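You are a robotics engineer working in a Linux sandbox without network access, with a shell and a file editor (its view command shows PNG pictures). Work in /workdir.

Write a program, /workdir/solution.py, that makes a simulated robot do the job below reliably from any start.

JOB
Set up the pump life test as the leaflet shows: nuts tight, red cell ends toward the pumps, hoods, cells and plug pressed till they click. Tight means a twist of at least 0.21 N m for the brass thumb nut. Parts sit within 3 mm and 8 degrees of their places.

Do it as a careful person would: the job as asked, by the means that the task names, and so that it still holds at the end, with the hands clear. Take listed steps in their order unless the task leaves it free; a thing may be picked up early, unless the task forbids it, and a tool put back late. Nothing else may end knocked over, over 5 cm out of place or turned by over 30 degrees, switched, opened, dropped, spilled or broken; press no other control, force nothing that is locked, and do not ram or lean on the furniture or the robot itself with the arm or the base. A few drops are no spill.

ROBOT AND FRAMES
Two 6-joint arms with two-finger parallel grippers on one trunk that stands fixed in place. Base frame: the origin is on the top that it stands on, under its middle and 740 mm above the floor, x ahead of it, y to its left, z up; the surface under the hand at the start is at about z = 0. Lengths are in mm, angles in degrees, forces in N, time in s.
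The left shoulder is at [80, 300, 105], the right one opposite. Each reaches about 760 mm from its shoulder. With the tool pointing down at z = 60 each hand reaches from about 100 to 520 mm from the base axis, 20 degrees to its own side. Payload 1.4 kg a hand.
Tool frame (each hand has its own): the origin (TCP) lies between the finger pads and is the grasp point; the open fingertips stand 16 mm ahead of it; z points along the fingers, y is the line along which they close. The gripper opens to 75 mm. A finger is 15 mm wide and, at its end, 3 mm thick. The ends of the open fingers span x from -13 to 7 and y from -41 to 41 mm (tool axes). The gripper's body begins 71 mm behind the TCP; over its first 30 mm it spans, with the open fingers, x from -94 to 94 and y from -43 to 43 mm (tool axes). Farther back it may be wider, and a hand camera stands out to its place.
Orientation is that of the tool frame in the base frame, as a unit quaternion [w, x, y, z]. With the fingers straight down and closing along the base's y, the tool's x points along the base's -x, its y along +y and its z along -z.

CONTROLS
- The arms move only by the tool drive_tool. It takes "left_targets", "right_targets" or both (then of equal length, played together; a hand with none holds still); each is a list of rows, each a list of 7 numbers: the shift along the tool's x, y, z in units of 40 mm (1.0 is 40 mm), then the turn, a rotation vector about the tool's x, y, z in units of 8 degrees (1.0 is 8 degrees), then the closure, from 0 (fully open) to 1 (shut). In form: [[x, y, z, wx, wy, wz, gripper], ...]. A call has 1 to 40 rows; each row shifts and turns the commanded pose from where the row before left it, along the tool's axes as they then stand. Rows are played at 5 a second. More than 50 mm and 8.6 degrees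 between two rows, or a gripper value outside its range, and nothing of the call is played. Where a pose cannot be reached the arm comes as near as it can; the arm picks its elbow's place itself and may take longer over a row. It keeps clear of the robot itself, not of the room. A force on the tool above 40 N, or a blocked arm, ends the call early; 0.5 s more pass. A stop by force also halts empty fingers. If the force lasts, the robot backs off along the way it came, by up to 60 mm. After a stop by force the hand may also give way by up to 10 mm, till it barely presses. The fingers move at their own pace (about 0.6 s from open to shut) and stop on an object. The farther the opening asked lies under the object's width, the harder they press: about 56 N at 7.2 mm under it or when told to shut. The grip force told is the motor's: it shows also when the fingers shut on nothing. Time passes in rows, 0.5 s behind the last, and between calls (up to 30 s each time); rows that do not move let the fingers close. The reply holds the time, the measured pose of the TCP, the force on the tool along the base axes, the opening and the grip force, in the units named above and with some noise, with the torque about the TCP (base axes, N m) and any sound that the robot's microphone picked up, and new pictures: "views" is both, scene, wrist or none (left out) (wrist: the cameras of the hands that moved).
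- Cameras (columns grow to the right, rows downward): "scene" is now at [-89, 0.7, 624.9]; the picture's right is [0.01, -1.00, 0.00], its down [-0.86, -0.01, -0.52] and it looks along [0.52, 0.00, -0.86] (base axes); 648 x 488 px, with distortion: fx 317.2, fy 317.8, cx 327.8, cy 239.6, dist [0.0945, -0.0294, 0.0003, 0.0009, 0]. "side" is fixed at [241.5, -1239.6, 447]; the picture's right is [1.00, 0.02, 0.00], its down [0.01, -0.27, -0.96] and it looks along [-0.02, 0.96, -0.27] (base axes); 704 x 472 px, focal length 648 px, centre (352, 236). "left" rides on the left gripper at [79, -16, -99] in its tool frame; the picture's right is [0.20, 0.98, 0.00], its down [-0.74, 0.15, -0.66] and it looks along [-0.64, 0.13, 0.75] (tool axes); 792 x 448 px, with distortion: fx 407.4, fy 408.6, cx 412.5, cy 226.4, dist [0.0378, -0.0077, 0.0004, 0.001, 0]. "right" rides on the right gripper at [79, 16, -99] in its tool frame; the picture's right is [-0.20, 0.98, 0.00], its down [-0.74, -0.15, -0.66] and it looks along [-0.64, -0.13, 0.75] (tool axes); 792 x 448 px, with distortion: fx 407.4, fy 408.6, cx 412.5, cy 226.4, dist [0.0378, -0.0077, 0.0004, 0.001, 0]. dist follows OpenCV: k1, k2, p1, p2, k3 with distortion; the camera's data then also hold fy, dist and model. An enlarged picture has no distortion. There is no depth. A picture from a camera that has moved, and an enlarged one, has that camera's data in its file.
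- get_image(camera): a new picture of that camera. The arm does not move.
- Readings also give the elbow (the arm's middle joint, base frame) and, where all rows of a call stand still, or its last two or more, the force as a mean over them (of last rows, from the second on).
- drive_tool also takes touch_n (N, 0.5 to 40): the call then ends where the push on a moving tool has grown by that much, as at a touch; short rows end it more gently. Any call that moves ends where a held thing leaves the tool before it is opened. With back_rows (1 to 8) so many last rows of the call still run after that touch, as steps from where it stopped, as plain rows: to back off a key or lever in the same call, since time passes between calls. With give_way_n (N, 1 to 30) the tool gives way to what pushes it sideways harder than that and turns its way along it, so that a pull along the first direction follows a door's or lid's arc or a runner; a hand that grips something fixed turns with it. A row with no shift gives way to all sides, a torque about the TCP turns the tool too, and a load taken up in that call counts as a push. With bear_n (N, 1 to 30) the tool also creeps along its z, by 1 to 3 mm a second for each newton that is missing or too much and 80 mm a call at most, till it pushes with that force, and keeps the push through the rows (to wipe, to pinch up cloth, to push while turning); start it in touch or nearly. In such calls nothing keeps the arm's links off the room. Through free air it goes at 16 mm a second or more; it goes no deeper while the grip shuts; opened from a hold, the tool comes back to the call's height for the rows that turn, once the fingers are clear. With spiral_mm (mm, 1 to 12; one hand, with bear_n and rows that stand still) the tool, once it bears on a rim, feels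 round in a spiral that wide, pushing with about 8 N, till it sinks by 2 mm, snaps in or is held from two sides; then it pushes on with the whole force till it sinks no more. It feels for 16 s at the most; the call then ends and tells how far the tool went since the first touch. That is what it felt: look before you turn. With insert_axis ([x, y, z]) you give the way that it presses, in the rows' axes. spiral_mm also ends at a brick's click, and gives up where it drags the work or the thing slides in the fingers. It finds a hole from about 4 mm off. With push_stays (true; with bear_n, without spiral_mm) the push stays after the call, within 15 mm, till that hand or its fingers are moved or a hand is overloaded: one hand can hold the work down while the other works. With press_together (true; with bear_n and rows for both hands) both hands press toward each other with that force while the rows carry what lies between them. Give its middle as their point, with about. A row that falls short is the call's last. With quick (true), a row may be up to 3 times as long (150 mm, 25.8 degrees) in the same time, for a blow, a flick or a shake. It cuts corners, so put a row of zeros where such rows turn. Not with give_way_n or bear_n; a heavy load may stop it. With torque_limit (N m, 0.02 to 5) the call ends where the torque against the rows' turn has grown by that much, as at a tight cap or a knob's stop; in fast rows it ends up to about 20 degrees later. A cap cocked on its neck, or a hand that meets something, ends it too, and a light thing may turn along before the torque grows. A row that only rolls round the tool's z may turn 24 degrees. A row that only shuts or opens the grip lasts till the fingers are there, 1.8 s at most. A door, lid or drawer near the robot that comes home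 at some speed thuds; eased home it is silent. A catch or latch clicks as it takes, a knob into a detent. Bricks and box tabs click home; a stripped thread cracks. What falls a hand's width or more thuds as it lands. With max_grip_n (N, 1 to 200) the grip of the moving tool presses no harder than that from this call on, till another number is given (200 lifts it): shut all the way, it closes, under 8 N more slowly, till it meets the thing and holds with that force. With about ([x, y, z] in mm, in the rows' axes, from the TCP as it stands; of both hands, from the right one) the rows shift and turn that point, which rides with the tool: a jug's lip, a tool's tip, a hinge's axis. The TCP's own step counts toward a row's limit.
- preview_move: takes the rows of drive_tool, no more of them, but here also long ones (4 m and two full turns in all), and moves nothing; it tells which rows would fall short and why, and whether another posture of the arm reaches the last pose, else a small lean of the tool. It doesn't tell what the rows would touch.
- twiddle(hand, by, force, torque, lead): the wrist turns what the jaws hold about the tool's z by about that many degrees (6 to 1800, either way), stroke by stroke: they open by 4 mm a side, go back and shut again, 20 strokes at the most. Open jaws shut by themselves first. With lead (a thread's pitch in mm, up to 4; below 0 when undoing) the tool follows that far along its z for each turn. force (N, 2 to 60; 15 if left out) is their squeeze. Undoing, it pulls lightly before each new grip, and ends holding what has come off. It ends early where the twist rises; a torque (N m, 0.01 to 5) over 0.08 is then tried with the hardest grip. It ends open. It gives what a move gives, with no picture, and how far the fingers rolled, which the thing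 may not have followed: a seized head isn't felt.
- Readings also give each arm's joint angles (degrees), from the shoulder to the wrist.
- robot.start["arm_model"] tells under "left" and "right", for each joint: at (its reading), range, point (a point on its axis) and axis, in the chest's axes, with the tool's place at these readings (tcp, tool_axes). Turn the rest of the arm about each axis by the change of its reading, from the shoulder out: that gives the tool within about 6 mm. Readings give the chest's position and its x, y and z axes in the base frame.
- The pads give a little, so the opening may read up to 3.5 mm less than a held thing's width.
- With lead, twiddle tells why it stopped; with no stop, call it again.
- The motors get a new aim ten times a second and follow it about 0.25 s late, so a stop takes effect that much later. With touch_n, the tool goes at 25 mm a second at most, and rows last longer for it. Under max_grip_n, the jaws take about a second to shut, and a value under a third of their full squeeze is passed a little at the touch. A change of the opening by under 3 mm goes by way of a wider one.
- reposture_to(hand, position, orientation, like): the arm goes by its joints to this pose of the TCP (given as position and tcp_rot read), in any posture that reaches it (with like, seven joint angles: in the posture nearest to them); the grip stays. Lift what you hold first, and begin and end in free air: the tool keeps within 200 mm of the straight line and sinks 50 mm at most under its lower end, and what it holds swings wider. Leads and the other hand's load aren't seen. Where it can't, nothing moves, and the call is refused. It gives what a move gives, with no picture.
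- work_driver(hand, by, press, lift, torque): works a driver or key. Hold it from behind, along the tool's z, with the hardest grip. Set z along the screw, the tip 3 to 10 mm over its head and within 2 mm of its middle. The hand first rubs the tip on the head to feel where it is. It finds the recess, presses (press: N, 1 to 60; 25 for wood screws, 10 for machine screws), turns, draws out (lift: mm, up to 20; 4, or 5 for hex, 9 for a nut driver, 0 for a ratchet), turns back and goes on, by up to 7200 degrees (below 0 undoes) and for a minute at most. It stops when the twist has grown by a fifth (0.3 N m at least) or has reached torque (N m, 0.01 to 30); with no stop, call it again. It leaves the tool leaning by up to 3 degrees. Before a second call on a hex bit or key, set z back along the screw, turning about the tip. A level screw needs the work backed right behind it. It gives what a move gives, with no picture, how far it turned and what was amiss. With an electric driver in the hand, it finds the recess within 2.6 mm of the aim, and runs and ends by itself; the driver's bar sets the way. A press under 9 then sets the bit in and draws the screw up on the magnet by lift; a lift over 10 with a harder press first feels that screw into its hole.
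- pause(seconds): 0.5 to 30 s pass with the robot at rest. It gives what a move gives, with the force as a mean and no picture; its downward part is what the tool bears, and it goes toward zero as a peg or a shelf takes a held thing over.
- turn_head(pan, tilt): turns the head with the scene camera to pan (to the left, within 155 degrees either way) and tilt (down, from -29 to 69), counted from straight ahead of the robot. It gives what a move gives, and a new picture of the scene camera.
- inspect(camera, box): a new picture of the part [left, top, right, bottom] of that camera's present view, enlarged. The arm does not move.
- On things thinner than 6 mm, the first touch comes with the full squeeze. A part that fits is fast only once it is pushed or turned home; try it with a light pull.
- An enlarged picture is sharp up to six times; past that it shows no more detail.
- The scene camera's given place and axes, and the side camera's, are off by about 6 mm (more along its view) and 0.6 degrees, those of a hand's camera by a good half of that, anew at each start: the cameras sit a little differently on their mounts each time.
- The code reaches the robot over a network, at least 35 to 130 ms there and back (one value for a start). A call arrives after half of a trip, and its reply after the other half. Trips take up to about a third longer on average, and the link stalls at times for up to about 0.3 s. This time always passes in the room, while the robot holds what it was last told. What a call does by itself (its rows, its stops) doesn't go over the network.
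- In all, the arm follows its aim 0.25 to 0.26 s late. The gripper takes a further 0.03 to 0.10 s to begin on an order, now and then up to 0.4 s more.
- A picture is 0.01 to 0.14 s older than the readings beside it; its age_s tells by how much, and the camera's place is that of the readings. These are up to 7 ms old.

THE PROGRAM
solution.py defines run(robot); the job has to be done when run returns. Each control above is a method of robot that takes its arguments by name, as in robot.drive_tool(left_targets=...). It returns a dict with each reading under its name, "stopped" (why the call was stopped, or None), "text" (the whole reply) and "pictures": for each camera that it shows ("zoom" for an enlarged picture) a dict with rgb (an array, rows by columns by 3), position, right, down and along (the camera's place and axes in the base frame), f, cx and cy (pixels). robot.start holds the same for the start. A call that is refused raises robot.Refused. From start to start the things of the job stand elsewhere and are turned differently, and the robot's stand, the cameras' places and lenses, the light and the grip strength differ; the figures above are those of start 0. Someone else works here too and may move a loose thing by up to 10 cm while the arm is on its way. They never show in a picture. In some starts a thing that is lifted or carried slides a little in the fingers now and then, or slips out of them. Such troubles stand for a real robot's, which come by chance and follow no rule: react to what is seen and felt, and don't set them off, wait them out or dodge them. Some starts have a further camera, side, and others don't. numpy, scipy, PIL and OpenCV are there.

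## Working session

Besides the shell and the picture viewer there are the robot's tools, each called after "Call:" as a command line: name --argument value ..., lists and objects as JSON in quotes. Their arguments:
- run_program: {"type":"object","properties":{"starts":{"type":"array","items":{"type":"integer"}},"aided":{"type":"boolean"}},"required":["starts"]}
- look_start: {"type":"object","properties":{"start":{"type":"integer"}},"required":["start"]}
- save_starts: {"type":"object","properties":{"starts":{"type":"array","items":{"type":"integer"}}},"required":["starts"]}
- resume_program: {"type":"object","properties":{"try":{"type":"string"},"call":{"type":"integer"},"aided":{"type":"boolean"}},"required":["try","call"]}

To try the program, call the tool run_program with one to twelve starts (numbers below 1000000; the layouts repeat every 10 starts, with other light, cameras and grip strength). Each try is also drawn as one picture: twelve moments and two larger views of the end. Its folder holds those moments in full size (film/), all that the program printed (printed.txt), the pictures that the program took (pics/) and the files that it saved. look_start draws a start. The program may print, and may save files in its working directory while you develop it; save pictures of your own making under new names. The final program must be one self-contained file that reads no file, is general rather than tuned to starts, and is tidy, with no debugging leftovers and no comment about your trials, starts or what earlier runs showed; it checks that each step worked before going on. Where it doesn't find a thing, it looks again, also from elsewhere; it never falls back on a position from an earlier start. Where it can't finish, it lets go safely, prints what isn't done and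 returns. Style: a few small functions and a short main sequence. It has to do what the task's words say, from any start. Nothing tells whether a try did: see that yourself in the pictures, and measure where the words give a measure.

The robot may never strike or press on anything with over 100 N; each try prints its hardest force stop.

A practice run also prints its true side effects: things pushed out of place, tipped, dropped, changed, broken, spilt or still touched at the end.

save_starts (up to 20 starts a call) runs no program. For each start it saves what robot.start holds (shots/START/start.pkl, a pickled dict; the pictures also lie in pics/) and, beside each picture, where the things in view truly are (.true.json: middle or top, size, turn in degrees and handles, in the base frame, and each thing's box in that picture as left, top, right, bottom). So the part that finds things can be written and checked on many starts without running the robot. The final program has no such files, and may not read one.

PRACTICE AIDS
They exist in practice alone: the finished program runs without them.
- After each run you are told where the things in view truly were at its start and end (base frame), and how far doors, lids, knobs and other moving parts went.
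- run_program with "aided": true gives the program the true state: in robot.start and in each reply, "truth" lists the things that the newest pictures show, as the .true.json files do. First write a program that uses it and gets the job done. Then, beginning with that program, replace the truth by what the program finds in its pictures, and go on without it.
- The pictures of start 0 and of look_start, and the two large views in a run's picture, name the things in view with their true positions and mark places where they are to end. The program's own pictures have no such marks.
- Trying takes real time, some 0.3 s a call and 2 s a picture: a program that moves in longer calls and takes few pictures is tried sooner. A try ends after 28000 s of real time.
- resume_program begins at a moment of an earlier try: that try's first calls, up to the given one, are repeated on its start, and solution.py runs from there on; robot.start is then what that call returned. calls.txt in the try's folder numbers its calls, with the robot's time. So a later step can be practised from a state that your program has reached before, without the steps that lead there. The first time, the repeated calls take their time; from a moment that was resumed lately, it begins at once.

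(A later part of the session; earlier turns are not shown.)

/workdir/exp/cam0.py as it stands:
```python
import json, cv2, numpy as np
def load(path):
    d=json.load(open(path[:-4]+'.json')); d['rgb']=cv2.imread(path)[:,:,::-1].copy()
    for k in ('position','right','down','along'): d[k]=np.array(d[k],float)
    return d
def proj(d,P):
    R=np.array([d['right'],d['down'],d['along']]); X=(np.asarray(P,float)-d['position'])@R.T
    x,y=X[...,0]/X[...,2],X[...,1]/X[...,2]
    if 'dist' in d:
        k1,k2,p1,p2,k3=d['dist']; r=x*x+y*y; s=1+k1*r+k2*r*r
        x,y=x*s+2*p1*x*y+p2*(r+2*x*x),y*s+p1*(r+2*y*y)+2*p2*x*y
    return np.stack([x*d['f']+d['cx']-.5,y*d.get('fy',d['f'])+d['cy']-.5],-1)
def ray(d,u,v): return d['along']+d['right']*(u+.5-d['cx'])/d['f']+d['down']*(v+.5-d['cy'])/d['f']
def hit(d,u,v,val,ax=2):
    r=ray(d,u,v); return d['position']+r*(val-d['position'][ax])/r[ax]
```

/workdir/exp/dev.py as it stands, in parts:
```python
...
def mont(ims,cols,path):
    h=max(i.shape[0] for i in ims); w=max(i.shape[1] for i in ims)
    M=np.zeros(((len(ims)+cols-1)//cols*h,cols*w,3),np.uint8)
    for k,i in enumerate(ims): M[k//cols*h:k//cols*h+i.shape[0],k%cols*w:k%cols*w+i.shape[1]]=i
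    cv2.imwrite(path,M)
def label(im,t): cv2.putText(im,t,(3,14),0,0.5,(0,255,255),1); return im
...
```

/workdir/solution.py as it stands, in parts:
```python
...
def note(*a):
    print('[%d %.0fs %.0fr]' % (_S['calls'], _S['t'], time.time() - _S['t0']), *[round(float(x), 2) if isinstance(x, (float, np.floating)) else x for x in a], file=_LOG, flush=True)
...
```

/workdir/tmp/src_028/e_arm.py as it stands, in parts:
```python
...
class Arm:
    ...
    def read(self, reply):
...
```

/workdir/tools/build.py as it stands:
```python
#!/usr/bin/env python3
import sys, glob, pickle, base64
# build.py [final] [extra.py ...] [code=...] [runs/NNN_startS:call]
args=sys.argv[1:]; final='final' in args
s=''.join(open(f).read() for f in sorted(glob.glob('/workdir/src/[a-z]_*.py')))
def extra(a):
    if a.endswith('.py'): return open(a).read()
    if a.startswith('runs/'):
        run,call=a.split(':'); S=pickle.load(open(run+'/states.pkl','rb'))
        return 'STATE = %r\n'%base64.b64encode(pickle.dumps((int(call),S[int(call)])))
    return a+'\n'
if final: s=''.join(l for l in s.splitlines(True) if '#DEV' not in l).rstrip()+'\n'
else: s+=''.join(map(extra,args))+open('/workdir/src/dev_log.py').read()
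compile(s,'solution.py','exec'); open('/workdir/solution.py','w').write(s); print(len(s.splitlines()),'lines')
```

View /workdir/tmp/see.png

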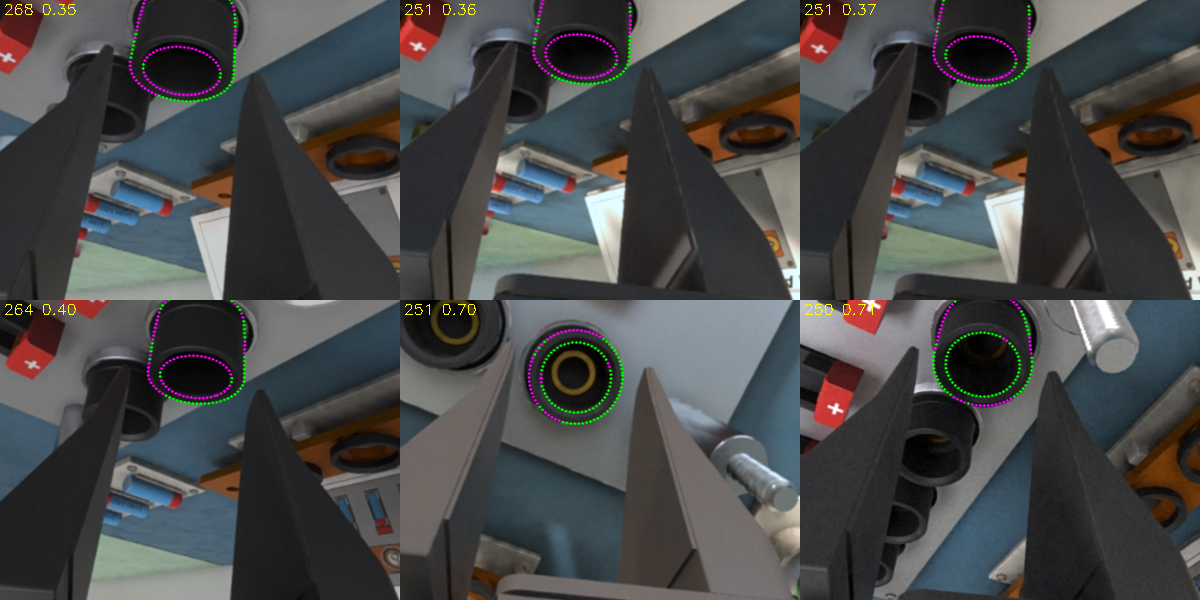

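View /workdir/tmp/ends.png

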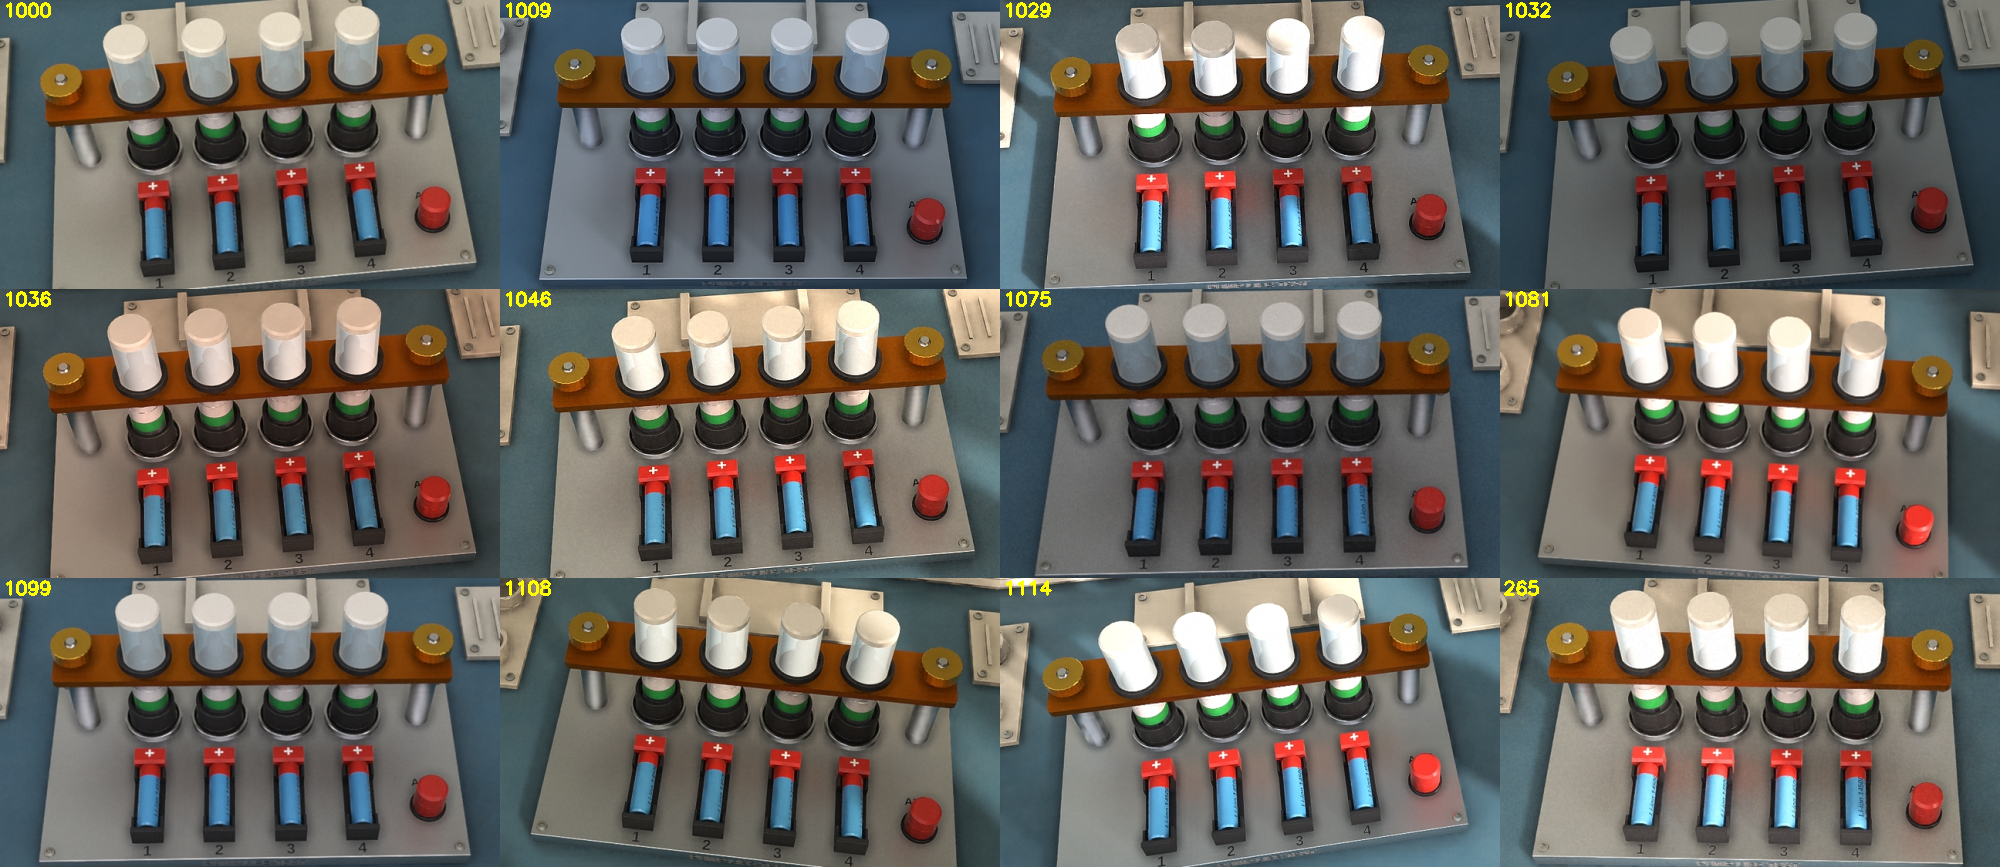

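```bash
cd /workdir && cat tools/seg.sh; awk -F'[][ ]' '$2>=348 && $2<=385' runs/035_start1032/log.txt | grep -v " parts " | cut -c1-200; echo; awk -F'[][ ]' '$2>=455 && $2<=480' runs/035_start1075/log.txt | cut -c1-200 | head -20; echo; awk -F'[][ ]' '$2>=540 && $2<=565' runs/035_start1114/log.txt | cut -c1-200 | head -20
```

```text
# seg.sh run lo hi [exclude] [width]
awk -F'[][ ]' -v lo=$2 -v hi=$3 '$2>=lo && $2<=hi' /workdir/runs/$1/log.txt | grep -v -E "${4:-travel|swing|settle|drift|glide|push|force}" | sed -E 's/^\[([0-9]+) [^]]*\]/\1/; s/ +/ /g' | cut -c1-${5:-150}
[348 506s 792r]   swing [ 95. -20.  15.  -8.   0.   0.] off [ 0.18  0.47 -0.21 -0.18 -0.36 -0.16] F [ 0.7 -0.2  0.7]
[351 506s 800r] MOVE bar left True 3.83 [464.89  -6.56  14.  ] [344.78  -5.91  80.  ] lean 22.0
[352 506s 802r] travel [-34.9   48.03 -37.72 -26.99 -19.44 -56.57] rows 30 spare [ 1.   30.   13.33]
[354 517s 809r]   swing [-34.9   48.03 -37.72 -26.99 -19.44 -56.57] off [ 0.02  0.18 -0.67  0.33  0.3  -0.26] F [ 1.7 -0.6  1.9]
[355 517s 812r] refind bar 0.94 864.62 moved [-0.24 -1.18  0.14 -0.07 -0.03 -0.31] z 14.5
[356 518s 812r]   settle 1.23 [-1.92 -1.34 -1.32 -0.22  0.36 -0.16] [-0.12 -0.04  0.36 -0.17 -0.39  0.05]
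[357 520s 814r]   settle 1.11 [ 1.43 -1.62 -0.65 -0.11 -0.48 -0.17] [-0.13  0.11  0.03 -0.54  0.18 -0.09]
[358 522s 816r]   settle 0.33 [ 0.26 -0.59 -0.42  0.09 -0.29 -0.13] [-0.13 -0.1   0.23 -0.3   0.24 -0.06]
[359 524s 818r] glide [  0.26  -0.59 -22.22] miss [ 0.74 -1.37  5.83 -0.11 -0.5  -0.14]
[359 524s 818r]   settle 4.11 [ 0.74 -1.37  4.83 -0.11 -0.5  -0.14] [ 0.02 -0.26 -0.66  0.42  0.14 -0.05]
[360 526s 820r]   settle 2.88 [-1.11  0.7   3.38  0.33 -0.04 -0.1 ] [ 0.06 -0.23 -0.39  0.83  0.29 -0.07]
[361 528s 821r]   settle 1.28 [-0.91  0.71  1.38  0.33 -0.01  0.06] [ 0.07 -0.16 -0.06  0.4   0.31  0.09]
[362 530s 823r]   settle 1.27 [-0.02  0.32 -1.48  0.33 -0.03 -0.18] [ 0.09  0.21 -0.1   0.11  0.25 -0.19]
[363 532s 824r]   settle 1.01 [ 0.48 -0.52  1.15  0.09 -0.09 -0.16] [ 0.1   0.2  -0.64  0.45  0.1  -0.14]
[364 534s 826r]   settle 1.85 [-0.39  0.65 -2.12  0.52  0.31  0.14] [ 0.05  0.5  -0.48  0.52  0.28  0.14]
[365 536s 828r] FAILED something is in the left hand's way ['fit_all', 'carry_out', 'take', 'grip', 'settle']
[366 538s 830r] glide [-0.04  0.03 30.  ] miss [ 0.24  0.25 -5.74  0.27  0.37  0.  ]
[367 540s 832r]   swing [-35.16  47.7  -41.46 -24.48 -19.62 -56.74] off [-0.11 -0.18  0.4   0.12 -0.02  0.06] F [ 2.1 -1.8  0.4]
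[368 540s 833r] travel [ 95. -20.  15.  -8.   0.   0.] rows 29 spare [ 1.   26.84 30.  ]
[370 549s 842r]   swing [ 95. -20.  15.  -8.   0.   0.] off [ 0.39  0.57 -0.26 -0.14 -0.49 -0.44] F [-0.4  0.8  0.5]
[373 549s 848r] MOVE bar right True 4.23 [464.9   -6.57  14.  ] [344.78  -5.91  80.  ] lean 22.0
[374 549s 850r] travel [ 32.22  51.41 -43.18 -19.72  20.91  55.39] rows 29 spare [ 1.   30.   13.33]
[376 559s 857r]   swing [ 32.22  51.41 -43.18 -19.72  20.91  55.39] off [-0.02 -0.38  0.95 -0.51 -0.14 -0.02] F [-3.6 -2.1 -1.2]
[377 561s 859r]   swing [ 32.22  51.41 -43.18 -19.72  20.91  55.39] off [-0.16  0.16 -0.29  0.28  0.02  0.29] F [-2.1 -1.8 -0.5]
[378 561s 862r] refind bar 0.95 758.57 moved [-0.17 -1.9   0.03 -0.02 -0.01  0.04] z 14.08
[379 562s 863r]   settle 0.65 [-1.15 -0.56  0.11  0.02  0.07  0.06] [-0.06 -0.37  0.69 -0.23  0.12  0.08]
[380 564s 865r] glide [ -1.15  -0.56 -21.69] miss [ 0.29  0.71  4.6   0.27 -0.34  0.08]
[380 564s 865r]   settle 3.05 [ 0.29  0.71  3.6   0.27 -0.34  0.08] [-0.12 -0.39 -0.03  0.01 -0.    0.07]
[381 566s 867r]   settle 1.11 [-1.49 -1.31  0.57 -0.29  0.05  0.3 ] [-0.06 -0.31  0.4   0.24 -0.15  0.33]
[382 568s 869r]   settle 1.8 [ 0.34  0.01  2.14  0.04 -0.32 -0.22] [-0.05 -0.38  0.22 -0.21 -0.19 -0.23]
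[383 570s 871r]   settle 0.7 [ 0.68  0.85  0.5   0.13 -0.16  0.13] [ 0.06  0.08 -0.26 -0.01  0.05  0.09]
[384 572s 873r] gripped bar 41.6 37.9 [-0.64 -0.82 -0.39 -0.13  0.16 -0.13]
[385 574s 876r] glide [ 0.  0. 18.] miss [-0.27 -0.49 -1.   -0.17  0.24  0.04]

[455 683s 1061r] travel [ -1.42  18.64  12.62 -34.06  -1.25   1.2 ] rows 15 spare [ 1.   30.    7.85]
[457 690s 1065r]   swing [ -1.42  18.64  12.62 -34.06  -1.25   1.2 ] off [-0.25  0.13 -0.39  0.06  0.06  0.05] F [ 1.5 -0.5 -0.1]
[458 690s 1066r] refind nut 0.79 62.0 moved [ 0.42 -0.8  -0.    0.    0.   -0.01] z -1.29
[459 691s 1067r]   settle 0.71 [-1.29  0.42 -0.81 -0.06  0.2   0.22] [ 0.07 -0.06  0.29 -0.03 -0.06  0.13]
[460 693s 1068r] glide [ -1.29   0.42 -18.81] miss [-0.14  0.34 -0.76 -0.12 -0.1   0.15]
[460 693s 1068r]   settle 1.47 [-0.14  0.34 -1.76 -0.12 -0.1   0.15] [ 0.22 -0.01  0.37 -0.5  -0.18 -0.01]
[461 695s 1069r]   settle 0.88 [ 1.27  0.14 -0.68 -0.18 -0.47  0.17] [ 0.17 -0.12  0.22 -0.59 -0.16  0.04]
[462 697s 1071r] gripped nut 26.4 35.3 [-1.16 -0.13  0.41  0.18  0.38 -0.18]
[463 698s 1072r] glide [ 0.  0. 18.] miss [ 1.55 -0.22  3.59 -0.06 -0.59  0.  ]
[464 698s 1073r] travel [ 32.91  23.14 -15.64 -10.54  -0.33 -58.03] rows 12 spare [ 1.    8.5  10.07]
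[465 700s 1075r]    REPLY {'stopped': 'stopped in row 8 (right hand): the held thing left the tool; the commanded pose is now the measured one', 'stopped in row 8 (right hand)': 'the held thing left t
[465 700s 1075r] FAILED a part slipped out of the fingers ['fit_all', 'carry_out', 'seat', 'insert', 'line_up', 'reach', 'travel', 'move']
[468 702s 1076r] travel [-95. -20.  15.  -8.   0.   0.] rows 15 spare [ 4. 30. 30.]
[470 708s 1080r]   swing [-95. -20.  15.  -8.   0.   0.] off [-0.59  0.87 -0.94  0.    0.49  0.8 ] F [0.5 0.2 1.1]
[473 708s 1084r] parts [('hood', 360, -168), ('hood', 202, -158), ('hood', 127, -225), ('hood', 108, -62), ('plug', 287, -197), ('cell', 450, -149), ('nut', 374, -315), ('cell', 450, -287), ('cell', 4
[473 708s 1084r] MOVE nut right True 3.1 [ 373.74 -314.88    0.  ] [349.64 -80.34  87.  ] lean -0.0
[474 708s 1085r] travel [  1.42  18.28  13.09 -34.18  -1.2   24.69] rows 18 spare [ 1.   30.    7.84]
[476 716s 1090r]   swing [  1.42  18.28  13.09 -34.18  -1.2   24.69] off [-0.14 -0.07 -0.15 -0.14 -0.01 -0.03] F [1.7 0.  0.8]
[477 716s 1091r] refind nut 0.83 65.07 moved [ 0.23 -0.71 -0.   -0.    0.   -0.16] z -0.71
[478 717s 1091r]   settle 0.67 [-1.24  0.02 -0.8   0.01  0.37  0.03] [-0.04  0.12  0.07  0.18  0.01  0.06]

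[540 790s 1131r] may right [ 209.52 -270.91   18.1 ] [  6.76 -13.04  46.31 -33.29  -0.82  -8.79] True True
[540 790s 1131r] MOVE nut right True 2.65 [ 210.52 -271.02    0.  ] [297.54 -74.3   87.  ] lean -0.0
[541 790s 1131r] travel [  6.76 -13.04  46.31 -33.29  -0.82  -8.79] rows 15 spare [ 1.   30.    7.77]
[543 798s 1134r]   swing [  6.76 -13.04  46.31 -33.29  -0.82  -8.79] off [ 0.07 -0.04 -0.19  0.15 -0.12 -0.1 ] F [0.6 0.8 0.4]
[544 798s 1135r] refind nut 0.81 64.4 moved [-0.73  0.16 -0.    0.    0.   -0.02] z -1.45
[545 799s 1136r]   settle 0.63 [-1.18  0.22 -0.85  0.11  0.09 -0.02] [-0.06 -0.11  0.3  -0.11  0.12 -0.05]
[546 801s 1137r] glide [ -1.18   0.22 -18.85] miss [ 1.44  0.27  0.74  0.15 -0.1   0.14]
[546 801s 1137r]   settle 0.77 [ 1.44  0.27 -0.26  0.15 -0.1   0.14] [-0.22  0.23 -0.17 -0.23  0.2   0.22]
[547 803s 1139r] gripped nut 26.4 36.1 [-1.38 -0.3   0.23 -0.15  0.09 -0.1 ]
[548 804s 1140r] glide [ 0.  0. 18.] miss [ 1.46  0.25  1.12  0.01 -0.08 -0.2 ]
[549 804s 1141r] travel [ 38.56  19.44 -10.31  -9.5   -0.32 -34.44] rows 12 spare [ 1.    8.26 10.1 ]
[550 807s 1143r]    REPLY {'stopped': 'stopped in row 10 (right hand): the held thing left the tool; the commanded pose is now the measured one', 'stopped in row 10 (right hand)': 'the held thing left
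[550 807s 1143r] FAILED a part slipped out of the fingers ['fit_all', 'carry_out', 'seat', 'insert', 'line_up', 'reach', 'travel', 'move']
[553 809s 1144r] travel [-95. -20.  15.  -8.   0.   0.] rows 15 spare [ 4. 30. 30.]
[555 815s 1147r]   swing [-95. -20.  15.  -8.   0.   0.] off [-1.27  0.71 -1.88  0.48 -0.28  0.91] F [ 0.5 -0.5  0.4]
[558 815s 1151r] parts [('hood', 178, -144), ('hood', 87, -118), ('hood', 140, -218), ('hood', 102, -38), ('nut', 210, -271), ('plug', 231, -192), ('cell', 397, -143), ('cell', 396, -282), ('cell', 39
[559 815s 1152r] travel [-65.82  50.43 -46.25 -31.95 -30.   -62.04] rows 37 spare [ 1.   30.   12.35]
[562 826s 1159r] drift 0.0 0 [0. 0. 0. 0. 0. 0.]
[563 826s 1159r] travel [-76.75  23.2  -11.64 -45.64  -2.53   0.61] rows 10 spare [ 1.   12.35 30.  ]
```

```bash
cd /workdir && python3 tools/build.py final && awk 'length>120{print FNR": "length}' solution.py; grep -c "note(\|DEV" solution.py; cp solution.py tmp/final_036.py; cp -r src tmp/src_036
```

```text
1749 lines
0
```

Call:
run_program --starts '[270,271,272,273,274,275,276,277,278,279]'

```text
start 270: the program ran to its end; ended at 1660 s after 1173 calls; force stops 0; side effects: none; picture: runs/036_start270/film.png
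truly, at the start (base frame, mm): clamp bar middle [470.0, -3.0, 20.0], turned -89.0 degrees; contact socket middle [166.0, 268.0, 13.0], turned -88.0 degrees; green-banded pump middle [390.0, 275.0, 55.0], turned -90.0 degrees; contact socket middle [151.0, 137.0, 13.0], turned -119.0 degrees; green-banded pump middle [450.0, 275.0, 55.0], turned -20.0 degrees; contact socket middle [300.0, 299.0, 13.0], turned -96.0 degrees; green-banded pump middle [390.0, 215.0, 55.0], turned 50.0 degrees; contact socket middle [294.0, 186.0, 13.0], turned -80.0 degrees; green-banded pump middle [450.0, 215.0, 55.0], turned 120.0 degrees; blue battery cell middle [450.0, -198.0, 13.0], turned -90.0 degrees; mist hood middle [119.0, -139.0, 25.0], turned -59.0 degrees; blue battery cell middle [450.0, -244.0, 13.0], turned 90.0 degrees; mist hood middle [174.0, -175.0, 25.0], turned -73.0 degrees; blue battery cell middle [450.0, -290.0, 13.0], turned 90.0 degrees; mist hood middle [288.0, -196.0, 25.0], turned -112.0 degrees; blue battery cell middle [450.0, -336.0, 13.0], turned -90.0 degrees
truly, at the end (base frame, mm): clamp bar middle [349.0, -5.0, 86.0], turned -90.0 degrees; contact socket middle [350.0, 70.0, 25.0], turned 173.0 degrees; green-banded pump middle [349.0, -79.0, 65.0], turned -148.0 degrees; contact socket middle [350.0, 20.0, 25.0], turned -133.0 degrees; green-banded pump middle [349.0, 21.0, 65.0], turned -90.0 degrees; contact socket middle [349.0, -79.0, 25.0], turned 175.0 degrees; green-banded pump middle [349.0, -31.0, 65.0], turned -2.0 degrees; contact socket middle [349.0, -30.0, 25.0], turned -108.0 degrees; green-banded pump middle [350.0, 70.0, 65.0], turned 67.0 degrees; blue battery cell middle [274.0, 20.0, 22.0], turned -90.0 degrees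; mist hood middle [349.0, 70.0, 111.0], turned -27.0 degrees; blue battery cell middle [274.0, -80.0, 22.0], turned -90.0 degrees; mist hood middle [349.0, -80.0, 111.0], turned -40.0 degrees; blue battery cell middle [274.0, -30.0, 22.0], turned -90.0 degrees; mist hood middle [349.0, 20.0, 111.0], turned -90.0 degrees; blue battery cell middle [274.0, 70.0, 22.0], turned -89.0 degrees
The pump life test is set up.

start 271: the program ran to its end; ended at 1523 s after 1090 calls; force stops 0; side effects: none; picture: runs/036_start271/film.png
truly, at the start (base frame, mm): clamp bar middle [420.0, 45.0, 20.0], turned -90.0 degrees; contact socket middle [137.0, 330.0, 13.0], turned -82.0 degrees; green-banded pump middle [340.0, 325.0, 55.0], turned -90.0 degrees; contact socket middle [131.0, 213.0, 13.0], turned -100.0 degrees; green-banded pump middle [400.0, 325.0, 55.0], turned -20.0 degrees; contact socket middle [194.0, 246.0, 13.0], turned -68.0 degrees; green-banded pump middle [340.0, 265.0, 55.0], turned 50.0 degrees; contact socket middle [267.0, 269.0, 13.0], turned -95.0 degrees; green-banded pump middle [400.0, 265.0, 55.0], turned 120.0 degrees; blue battery cell middle [400.0, -148.0, 13.0], turned -90.0 degrees; mist hood middle [148.0, -124.0, 25.0], turned -82.0 degrees; blue battery cell middle [400.0, -194.0, 13.0], turned 90.0 degrees; mist hood middle [151.0, -254.0, 25.0], turned -53.0 degrees; blue battery cell middle [403.0, -255.0, 13.0], turned 90.0 degrees; mist hood middle [154.0, -180.0, 25.0], turned -86.0 degrees; blue battery cell middle [400.0, -286.0, 13.0], turned -90.0 degrees
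truly, at the end (base frame, mm): clamp bar middle [300.0, 44.0, 86.0], turned -90.0 degrees; contact socket middle [299.0, 120.0, 25.0], turned 29.0 degrees; green-banded pump middle [299.0, -29.0, 65.0], turned -148.0 degrees; contact socket middle [299.0, 70.0, 25.0], turned -148.0 degrees; green-banded pump middle [298.0, 70.0, 65.0], turned -50.0 degrees; contact socket middle [299.0, -30.0, 25.0], turned -174.0 degrees; green-banded pump middle [299.0, 19.0, 65.0], turned -10.0 degrees; contact socket middle [300.0, 20.0, 25.0], turned -152.0 degrees; green-banded pump middle [299.0, 119.0, 65.0], turned 60.0 degrees; blue battery cell middle [224.0, 70.0, 22.0], turned -90.0 degrees; mist hood middle [299.0, 119.0, 111.0], turned -54.0 degrees; blue battery cell middle [224.0, -30.0, 22.0], turned -90.0 degrees; mist hood middle [300.0, -31.0, 111.0], turned 128.0 degrees; blue battery cell middle [224.0, 20.0, 22.0], turned -90.0 degrees; mist hood middle [300.0, 19.0, 111.0], turned -62.0 degrees; blue battery cell middle [224.0, 120.0, 22.0], turned -90.0 degrees
Trying again, as the socket is no longer where it was.
The pump life test is set up.

start 272: the program ran to its end; ended at 1651 s after 1222 calls; force stops 0; side effects: none; picture: runs/036_start272/film.png
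truly, at the start (base frame, mm): clamp bar middle [470.0, -5.0, 20.0], turned -90.0 degrees; contact socket middle [150.0, 241.0, 13.0], turned -88.0 degrees; green-banded pump middle [390.0, 275.0, 55.0], turned -90.0 degrees; contact socket middle [156.0, 110.0, 13.0], turned -78.0 degrees; green-banded pump middle [450.0, 275.0, 55.0], turned -20.0 degrees; contact socket middle [277.0, 271.0, 13.0], turned -68.0 degrees; green-banded pump middle [390.0, 215.0, 55.0], turned 50.0 degrees; contact socket middle [291.0, 204.0, 13.0], turned -85.0 degrees; green-banded pump middle [450.0, 215.0, 55.0], turned 120.0 degrees; blue battery cell middle [450.0, -198.0, 13.0], turned -90.0 degrees; mist hood middle [181.0, -186.0, 25.0], turned -56.0 degrees; blue battery cell middle [450.0, -244.0, 13.0], turned 90.0 degrees; mist hood middle [238.0, -269.0, 25.0], turned -76.0 degrees; blue battery cell middle [457.0, -275.0, 13.0], turned 90.0 degrees; mist hood middle [351.0, -194.0, 25.0], turned -92.0 degrees; blue battery cell middle [439.0, -336.0, 13.0], turned -91.0 degrees
truly, at the end (base frame, mm): clamp bar middle [349.0, -5.0, 86.0], turned -90.0 degrees; contact socket middle [349.0, 70.0, 25.0], turned 170.0 degrees; green-banded pump middle [349.0, -79.0, 65.0], turned -130.0 degrees; contact socket middle [349.0, -30.0, 25.0], turned -71.0 degrees; green-banded pump middle [349.0, 20.0, 65.0], turned -42.0 degrees; contact socket middle [349.0, 20.0, 25.0], turned -127.0 degrees; green-banded pump middle [349.0, -31.0, 65.0], turned -17.0 degrees; contact socket middle [349.0, -80.0, 25.0], turned -154.0 degrees; green-banded pump middle [349.0, 71.0, 65.0], turned 97.0 degrees; blue battery cell middle [274.0, 20.0, 22.0], turned -90.0 degrees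; mist hood middle [349.0, -30.0, 111.0], turned -20.0 degrees; blue battery cell middle [274.0, -30.0, 22.0], turned -90.0 degrees; mist hood middle [349.0, 20.0, 111.0], turned -22.0 degrees; blue battery cell middle [274.0, -80.0, 22.0], turned -90.0 degrees; mist hood middle [349.0, -80.0, 111.0], turned -68.0 degrees; blue battery cell middle [274.0, 70.0, 22.0], turned -90.0 degrees
Trying again, as the nut is no longer where it was.
Trying again, as something is in the right hand's way.
The pump life test is set up.

start 273: the program ran to its end; ended at 1676 s after 1204 calls; force stops 0; side effects: none; picture: runs/036_start273/film.png
truly, at the start (base frame, mm): clamp bar middle [473.0, -3.0, 20.0], turned -90.0 degrees; contact socket middle [155.0, 184.0, 13.0], turned -80.0 degrees; green-banded pump middle [390.0, 275.0, 55.0], turned -90.0 degrees; contact socket middle [154.0, 97.0, 13.0], turned -81.0 degrees; green-banded pump middle [450.0, 275.0, 55.0], turned -20.0 degrees; contact socket middle [196.0, 301.0, 13.0], turned -113.0 degrees; green-banded pump middle [390.0, 215.0, 55.0], turned 50.0 degrees; contact socket middle [236.0, 228.0, 13.0], turned -100.0 degrees; green-banded pump middle [450.0, 215.0, 55.0], turned 120.0 degrees; blue battery cell middle [450.0, -198.0, 13.0], turned -90.0 degrees; mist hood middle [155.0, -158.0, 25.0], turned -51.0 degrees; blue battery cell middle [437.0, -259.0, 13.0], turned 89.0 degrees; mist hood middle [245.0, -293.0, 25.0], turned -64.0 degrees; blue battery cell middle [450.0, -290.0, 13.0], turned 90.0 degrees; mist hood middle [378.0, -214.0, 25.0], turned -86.0 degrees; blue battery cell middle [450.0, -336.0, 13.0], turned -90.0 degrees
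truly, at the end (base frame, mm): clamp bar middle [350.0, -5.0, 86.0], turned -90.0 degrees; contact socket middle [350.0, -31.0, 25.0], turned -116.0 degrees; green-banded pump middle [351.0, -81.0, 65.0], turned -133.0 degrees; contact socket middle [350.0, -81.0, 25.0], turned -108.0 degrees; green-banded pump middle [349.0, 21.0, 65.0], turned -48.0 degrees; contact socket middle [349.0, 70.0, 25.0], turned 142.0 degrees; green-banded pump middle [350.0, -32.0, 65.0], turned -10.0 degrees; contact socket middle [349.0, 21.0, 25.0], turned -152.0 degrees; green-banded pump middle [349.0, 70.0, 65.0], turned 107.0 degrees; blue battery cell middle [274.0, 20.0, 22.0], turned -90.0 degrees; mist hood middle [350.0, 70.0, 111.0], turned -5.0 degrees; blue battery cell middle [274.0, -30.0, 22.0], turned -90.0 degrees; mist hood middle [350.0, -30.0, 111.0], turned -2.0 degrees; blue battery cell middle [274.0, -80.0, 22.0], turned -90.0 degrees; mist hood middle [349.0, -80.0, 111.0], turned -52.0 degrees; blue battery cell middle [274.0, 70.0, 22.0], turned -90.0 degrees
Trying again, as the socket is no longer where it was.
The pump life test is set up.

start 274: the program ran to its end; ended at 381 s after 407 calls; force stops 0; side effects: none; picture: runs/036_start274/film.png
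truly, at the start (base frame, mm): clamp bar middle [420.0, 45.0, 20.0], turned -90.0 degrees; contact socket middle [200.0, 329.0, 13.0], turned -85.0 degrees; green-banded pump middle [340.0, 325.0, 55.0], turned -90.0 degrees; contact socket middle [115.0, 199.0, 13.0], turned -104.0 degrees; green-banded pump middle [400.0, 325.0, 55.0], turned -20.0 degrees; contact socket middle [198.0, 267.0, 13.0], turned -125.0 degrees; green-banded pump middle [340.0, 265.0, 55.0], turned 50.0 degrees; contact socket middle [273.0, 301.0, 13.0], turned -91.0 degrees; green-banded pump middle [400.0, 265.0, 55.0], turned 120.0 degrees; blue battery cell middle [400.0, -148.0, 13.0], turned -90.0 degrees; mist hood middle [104.0, -43.0, 25.0], turned -104.0 degrees; blue battery cell middle [400.0, -194.0, 13.0], turned 90.0 degrees; mist hood middle [90.0, -123.0, 25.0], turned -95.0 degrees; blue battery cell middle [400.0, -240.0, 13.0], turned 90.0 degrees; mist hood middle [181.0, -149.0, 25.0], turned -62.0 degrees; blue battery cell middle [399.0, -286.0, 13.0], turned -91.0 degrees
truly, at the end (base frame, mm): clamp bar middle [420.0, 45.0, 20.0], turned -90.0 degrees; contact socket middle [129.0, 280.0, 13.0], turned -90.0 degrees; green-banded pump middle [340.0, 325.0, 55.0], turned -90.0 degrees; contact socket middle [300.0, 71.0, 25.0], turned -133.0 degrees; green-banded pump middle [400.0, 325.0, 55.0], turned -20.0 degrees; contact socket middle [299.0, 20.0, 25.0], turned 148.0 degrees; green-banded pump middle [340.0, 265.0, 55.0], turned 50.0 degrees; contact socket middle [300.0, -29.0, 25.0], turned 150.0 degrees; green-banded pump middle [400.0, 265.0, 55.0], turned 120.0 degrees; blue battery cell middle [400.0, -148.0, 13.0], turned -90.0 degrees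; mist hood middle [104.0, -43.0, 25.0], turned -104.0 degrees; blue battery cell middle [400.0, -194.0, 13.0], turned 90.0 degrees; mist hood middle [90.0, -123.0, 25.0], turned -95.0 degrees; blue battery cell middle [400.0, -240.0, 13.0], turned 90.0 degrees; mist hood middle [181.0, -149.0, 25.0], turned -62.0 degrees; blue battery cell middle [399.0, -286.0, 13.0], turned -91.0 degrees
Trying again, as the socket is no longer where it was.
Trying again, as no socket can be gripped.
Trying again, as no socket can be gripped.
Trying again, as no socket can be gripped.
Trying again, as no socket can be gripped.
Trying again, as no socket can be gripped.
Trying again, as no socket can be gripped.
Stopped, as no socket can be gripped. Not fitted: 1 socket, 4 pump, 1 bar, 2 nut, 4 hood, 4 cell, 1 plug.

start 275: the program ran to its end; ended at 1546 s after 1112 calls; force stops 0; side effects: none; picture: runs/036_start275/film.png
truly, at the start (base frame, mm): clamp bar middle [470.0, 45.0, 20.0], turned -90.0 degrees; contact socket middle [154.0, 260.0, 13.0], turned -80.0 degrees; green-banded pump middle [390.0, 325.0, 55.0], turned -90.0 degrees; contact socket middle [178.0, 147.0, 13.0], turned -76.0 degrees; green-banded pump middle [450.0, 325.0, 55.0], turned -20.0 degrees; contact socket middle [222.0, 313.0, 13.0], turned -51.0 degrees; green-banded pump middle [390.0, 265.0, 55.0], turned 50.0 degrees; contact socket middle [294.0, 294.0, 13.0], turned -68.0 degrees; green-banded pump middle [450.0, 265.0, 55.0], turned 120.0 degrees; blue battery cell middle [450.0, -148.0, 13.0], turned -90.0 degrees; mist hood middle [109.0, -60.0, 25.0], turned -58.0 degrees; blue battery cell middle [451.0, -213.0, 13.0], turned 90.0 degrees; mist hood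 middle [127.0, -223.0, 25.0], turned -59.0 degrees; blue battery cell middle [450.0, -240.0, 13.0], turned 90.0 degrees; mist hood middle [360.0, -166.0, 25.0], turned -68.0 degrees; blue battery cell middle [450.0, -286.0, 13.0], turned -90.0 degrees
truly, at the end (base frame, mm): clamp bar middle [349.0, 44.0, 86.0], turned -90.0 degrees; contact socket middle [349.0, 120.0, 25.0], turned -172.0 degrees; green-banded pump middle [349.0, 20.0, 65.0], turned -120.0 degrees; contact socket middle [349.0, 20.0, 25.0], turned -88.0 degrees; green-banded pump middle [348.0, 70.0, 65.0], turned -48.0 degrees; contact socket middle [349.0, 70.0, 25.0], turned -93.0 degrees; green-banded pump middle [349.0, -30.0, 65.0], turned 7.0 degrees; contact socket middle [349.0, -30.0, 25.0], turned -163.0 degrees; green-banded pump middle [349.0, 120.0, 65.0], turned 108.0 degrees; blue battery cell middle [274.0, 70.0, 22.0], turned -90.0 degrees; mist hood middle [349.0, 119.0, 111.0], turned -13.0 degrees; blue battery cell middle [274.0, -30.0, 22.0], turned -90.0 degrees; mist hood middle [349.0, -31.0, 111.0], turned -146.0 degrees; blue battery cell middle [274.0, 20.0, 22.0], turned -90.0 degrees; mist hood middle [349.0, 19.0, 111.0], turned -53.0 degrees; blue battery cell middle [274.0, 120.0, 22.0], turned -90.0 degrees
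While withdrawing, the left arm was stopped: stopped in row 1 (left hand): the held thing left the tool; the commanded pose is now the measured one.
Trying again, as a part slipped out of the fingers.
The pump life test is set up.

start 276: the program ran to its end; ended at 1995 s after 1364 calls; force stops 0; side effects: none; picture: runs/036_start276/film.png
truly, at the start (base frame, mm): clamp bar middle [470.0, -5.0, 20.0], turned -90.0 degrees; contact socket middle [165.0, 239.0, 13.0], turned -95.0 degrees; green-banded pump middle [390.0, 275.0, 55.0], turned -90.0 degrees; contact socket middle [115.0, 79.0, 13.0], turned -99.0 degrees; green-banded pump middle [450.0, 275.0, 55.0], turned -20.0 degrees; contact socket middle [234.0, 282.0, 13.0], turned -62.0 degrees; green-banded pump middle [390.0, 215.0, 55.0], turned 50.0 degrees; contact socket middle [260.0, 195.0, 13.0], turned -126.0 degrees; green-banded pump middle [450.0, 215.0, 55.0], turned 120.0 degrees; blue battery cell middle [450.0, -198.0, 13.0], turned -90.0 degrees; mist hood middle [163.0, -139.0, 25.0], turned -107.0 degrees; blue battery cell middle [450.0, -244.0, 13.0], turned 90.0 degrees; mist hood middle [119.0, -206.0, 25.0], turned -96.0 degrees; blue battery cell middle [450.0, -305.0, 13.0], turned 90.0 degrees; mist hood middle [238.0, -231.0, 25.0], turned -85.0 degrees; blue battery cell middle [450.0, -336.0, 13.0], turned -90.0 degrees
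truly, at the end (base frame, mm): clamp bar middle [351.0, -6.0, 86.0], turned -90.0 degrees; contact socket middle [350.0, 69.0, 25.0], turned 173.0 degrees; green-banded pump middle [350.0, -80.0, 65.0], turned -131.0 degrees; contact socket middle [350.0, -31.0, 25.0], turned -65.0 degrees; green-banded pump middle [349.0, 19.0, 65.0], turned -41.0 degrees; contact socket middle [349.0, 19.0, 25.0], turned -121.0 degrees; green-banded pump middle [350.0, -31.0, 65.0], turned -19.0 degrees; contact socket middle [350.0, -79.0, 25.0], turned 165.0 degrees; green-banded pump middle [350.0, 69.0, 65.0], turned 90.0 degrees; blue battery cell middle [274.0, 70.0, 22.0], turned -90.0 degrees; mist hood middle [351.0, 69.0, 111.0], turned -65.0 degrees; blue battery cell middle [274.0, -80.0, 22.0], turned -90.0 degrees; mist hood middle [351.0, -81.0, 111.0], turned -67.0 degrees; blue battery cell middle [274.0, -30.0, 22.0], turned -90.0 degrees; mist hood middle [351.0, -31.0, 111.0], turned -36.0 degrees; blue battery cell middle [274.0, 20.0, 22.0], turned -90.0 degrees
Trying again, as the right arm was stopped: stopped in row 1 (right hand): the held thing left the tool; the commanded pose is now the measured one.
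Trying again, as the cell is no longer where it was.
The pump life test is set up.

start 277: the program ran to its end; ended at 1577 s after 1131 calls; force stops 0; side effects: none; picture: runs/036_start277/film.png
truly, at the start (base frame, mm): clamp bar middle [470.0, -5.0, 20.0], turned -90.0 degrees; contact socket middle [168.0, 270.0, 13.0], turned -96.0 degrees; green-banded pump middle [390.0, 275.0, 55.0], turned -90.0 degrees; contact socket middle [177.0, 146.0, 13.0], turned -78.0 degrees; green-banded pump middle [450.0, 275.0, 55.0], turned -20.0 degrees; contact socket middle [222.0, 250.0, 13.0], turned -79.0 degrees; green-banded pump middle [390.0, 215.0, 55.0], turned 50.0 degrees; contact socket middle [294.0, 246.0, 13.0], turned -72.0 degrees; green-banded pump middle [450.0, 215.0, 55.0], turned 120.0 degrees; blue battery cell middle [450.0, -198.0, 13.0], turned -90.0 degrees; mist hood middle [138.0, -160.0, 25.0], turned -110.0 degrees; blue battery cell middle [450.0, -244.0, 13.0], turned 90.0 degrees; mist hood middle [226.0, -219.0, 25.0], turned -98.0 degrees; blue battery cell middle [450.0, -290.0, 13.0], turned 90.0 degrees; mist hood middle [284.0, -222.0, 25.0], turned -102.0 degrees; blue battery cell middle [450.0, -336.0, 13.0], turned -90.0 degrees
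truly, at the end (base frame, mm): clamp bar middle [349.0, -6.0, 86.0], turned -90.0 degrees; contact socket middle [349.0, 70.0, 25.0], turned 170.0 degrees; green-banded pump middle [349.0, -80.0, 65.0], turned -127.0 degrees; contact socket middle [349.0, -30.0, 25.0], turned -89.0 degrees; green-banded pump middle [349.0, 20.0, 65.0], turned -41.0 degrees; contact socket middle [349.0, 20.0, 25.0], turned -134.0 degrees; green-banded pump middle [349.0, -30.0, 65.0], turned -17.0 degrees; contact socket middle [349.0, -80.0, 25.0], turned -153.0 degrees; green-banded pump middle [349.0, 70.0, 65.0], turned 99.0 degrees; blue battery cell middle [274.0, 20.0, 22.0], turned -90.0 degrees; mist hood middle [350.0, 69.0, 111.0], turned -58.0 degrees; blue battery cell middle [274.0, -80.0, 22.0], turned -90.0 degrees; mist hood middle [349.0, -31.0, 111.0], turned -60.0 degrees; blue battery cell middle [274.0, -30.0, 22.0], turned -90.0 degrees; mist hood middle [349.0, 19.0, 111.0], turned -69.0 degrees; blue battery cell middle [274.0, 70.0, 22.0], turned -90.0 degrees
The pump life test is set up.

start 278: the program ran to its end; ended at 1668 s after 1149 calls; force stops 0; side effects: none; picture: runs/036_start278/film.png
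truly, at the start (base frame, mm): clamp bar middle [470.0, -5.0, 20.0], turned -90.0 degrees; contact socket middle [150.0, 264.0, 13.0], turned -109.0 degrees; green-banded pump middle [390.0, 275.0, 55.0], turned -90.0 degrees; contact socket middle [219.0, 189.0, 13.0], turned -82.0 degrees; green-banded pump middle [450.0, 275.0, 55.0], turned -20.0 degrees; contact socket middle [293.0, 276.0, 13.0], turned -98.0 degrees; green-banded pump middle [390.0, 215.0, 55.0], turned 50.0 degrees; contact socket middle [321.0, 211.0, 13.0], turned -77.0 degrees; green-banded pump middle [450.0, 215.0, 55.0], turned 120.0 degrees; blue battery cell middle [450.0, -198.0, 13.0], turned -90.0 degrees; mist hood middle [198.0, -207.0, 25.0], turned -117.0 degrees; blue battery cell middle [450.0, -244.0, 13.0], turned 90.0 degrees; mist hood middle [345.0, -325.0, 25.0], turned -62.0 degrees; blue battery cell middle [450.0, -290.0, 13.0], turned 90.0 degrees; mist hood middle [272.0, -223.0, 25.0], turned -97.0 degrees; blue battery cell middle [450.0, -336.0, 13.0], turned -90.0 degrees
truly, at the end (base frame, mm): clamp bar middle [349.0, -5.0, 86.0], turned -90.0 degrees; contact socket middle [349.0, 70.0, 25.0], turned -168.0 degrees; green-banded pump middle [350.0, -79.0, 65.0], turned -134.0 degrees; contact socket middle [350.0, -29.0, 25.0], turned -129.0 degrees; green-banded pump middle [349.0, 21.0, 65.0], turned -43.0 degrees; contact socket middle [349.0, -80.0, 25.0], turned -179.0 degrees; green-banded pump middle [349.0, -29.0, 65.0], turned -8.0 degrees; contact socket middle [349.0, 21.0, 25.0], turned -121.0 degrees; green-banded pump middle [349.0, 70.0, 65.0], turned 65.0 degrees; blue battery cell middle [274.0, 20.0, 23.0], turned -90.0 degrees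; mist hood middle [349.0, -30.0, 111.0], turned -81.0 degrees; blue battery cell middle [274.0, -80.0, 22.0], turned -90.0 degrees; mist hood middle [349.0, 20.0, 111.0], turned -14.0 degrees; blue battery cell middle [274.0, -30.0, 23.0], turned -91.0 degrees; mist hood middle [349.0, 70.0, 111.0], turned -65.0 degrees; blue battery cell middle [274.0, 70.0, 22.0], turned -90.0 degrees
Trying again, as the socket is no longer where it was.
Trying again, as a part slipped out of the fingers.
The pump life test is set up.

start 279: the program ran to its end; ended at 1556 s after 1160 calls; force stops 0; side effects: none; picture: runs/036_start279/film.png
truly, at the start (base frame, mm): clamp bar middle [470.0, -5.0, 20.0], turned -90.0 degrees; contact socket middle [305.0, 333.0, 13.0], turned -81.0 degrees; green-banded pump middle [390.0, 275.0, 55.0], turned -90.0 degrees; contact socket middle [253.0, 195.0, 13.0], turned -67.0 degrees; green-banded pump middle [450.0, 275.0, 55.0], turned -20.0 degrees; contact socket middle [249.0, 300.0, 13.0], turned -108.0 degrees; green-banded pump middle [390.0, 215.0, 55.0], turned 50.0 degrees; contact socket middle [185.0, 210.0, 13.0], turned -54.0 degrees; green-banded pump middle [450.0, 215.0, 55.0], turned 120.0 degrees; blue battery cell middle [450.0, -198.0, 13.0], turned -90.0 degrees; mist hood middle [184.0, -155.0, 25.0], turned -104.0 degrees; blue battery cell middle [450.0, -244.0, 13.0], turned 90.0 degrees; mist hood middle [245.0, -215.0, 25.0], turned -106.0 degrees; blue battery cell middle [450.0, -290.0, 13.0], turned 90.0 degrees; mist hood middle [300.0, -213.0, 25.0], turned -73.0 degrees; blue battery cell middle [450.0, -336.0, 13.0], turned -90.0 degrees
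truly, at the end (base frame, mm): clamp bar middle [349.0, -5.0, 86.0], turned -90.0 degrees; contact socket middle [350.0, -81.0, 25.0], turned -175.0 degrees; green-banded pump middle [350.0, -81.0, 65.0], turned -144.0 degrees; contact socket middle [349.0, -30.0, 25.0], turned -111.0 degrees; green-banded pump middle [349.0, 21.0, 65.0], turned -83.0 degrees; contact socket middle [349.0, 20.0, 25.0], turned -136.0 degrees; green-banded pump middle [348.0, -30.0, 65.0], turned -6.0 degrees; contact socket middle [349.0, 70.0, 25.0], turned -124.0 degrees; green-banded pump middle [349.0, 70.0, 65.0], turned 52.0 degrees; blue battery cell middle [274.0, 20.0, 22.0], turned -90.0 degrees; mist hood middle [349.0, -30.0, 111.0], turned -89.0 degrees; blue battery cell middle [274.0, -80.0, 22.0], turned -90.0 degrees; mist hood middle [349.0, 20.0, 111.0], turned -74.0 degrees; blue battery cell middle [274.0, -30.0, 22.0], turned -90.0 degrees; mist hood middle [349.0, 70.0, 111.0], turned -30.0 degrees; blue battery cell middle [274.0, 70.0, 22.0], turned -90.0 degrees
The pump life test is set up.
```

```bash
cd /workdir; ls runs/036_start276/film; cat > exp/ends2.py <<'E'
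import sys,glob,cv2,numpy as np
exec(open('/workdir/exp/dev.py').read().split('def bundle')[0])
ims=[]
for d in sorted(glob.glob(f'runs/{sys.argv[1]}_*')):
    key=lambda p:int(p.split('/')[-1].split('_')[0])
    z=sorted(glob.glob(d+'/pics/*_zoom.png'),key=key)[-3]; h=sorted(glob.glob(d+'/pics/*_right.png')+glob.glob(d+'/pics/*_left.png'),key=key)[-1]
    a=cv2.imread(z)[130:430,40:560]; b=cv2.resize(cv2.imread(h)[::-1,::-1][130:,230:530],(140,150))
    a[150:,380:]=b; ims.append(label(a.copy(),d.split('start')[1]))
mont(ims,4,'tmp/ends.png')
E
python3 exp/ends2.py 036
```

```text
00_0s.png
01_53s.png
02_93s.png
03_178s.png
04_336s.png
05_472s.png
06_723s.png
07_940s.png
08_1163s.png
09_1432s.png
10_1673s.png
11_1995s.png
```

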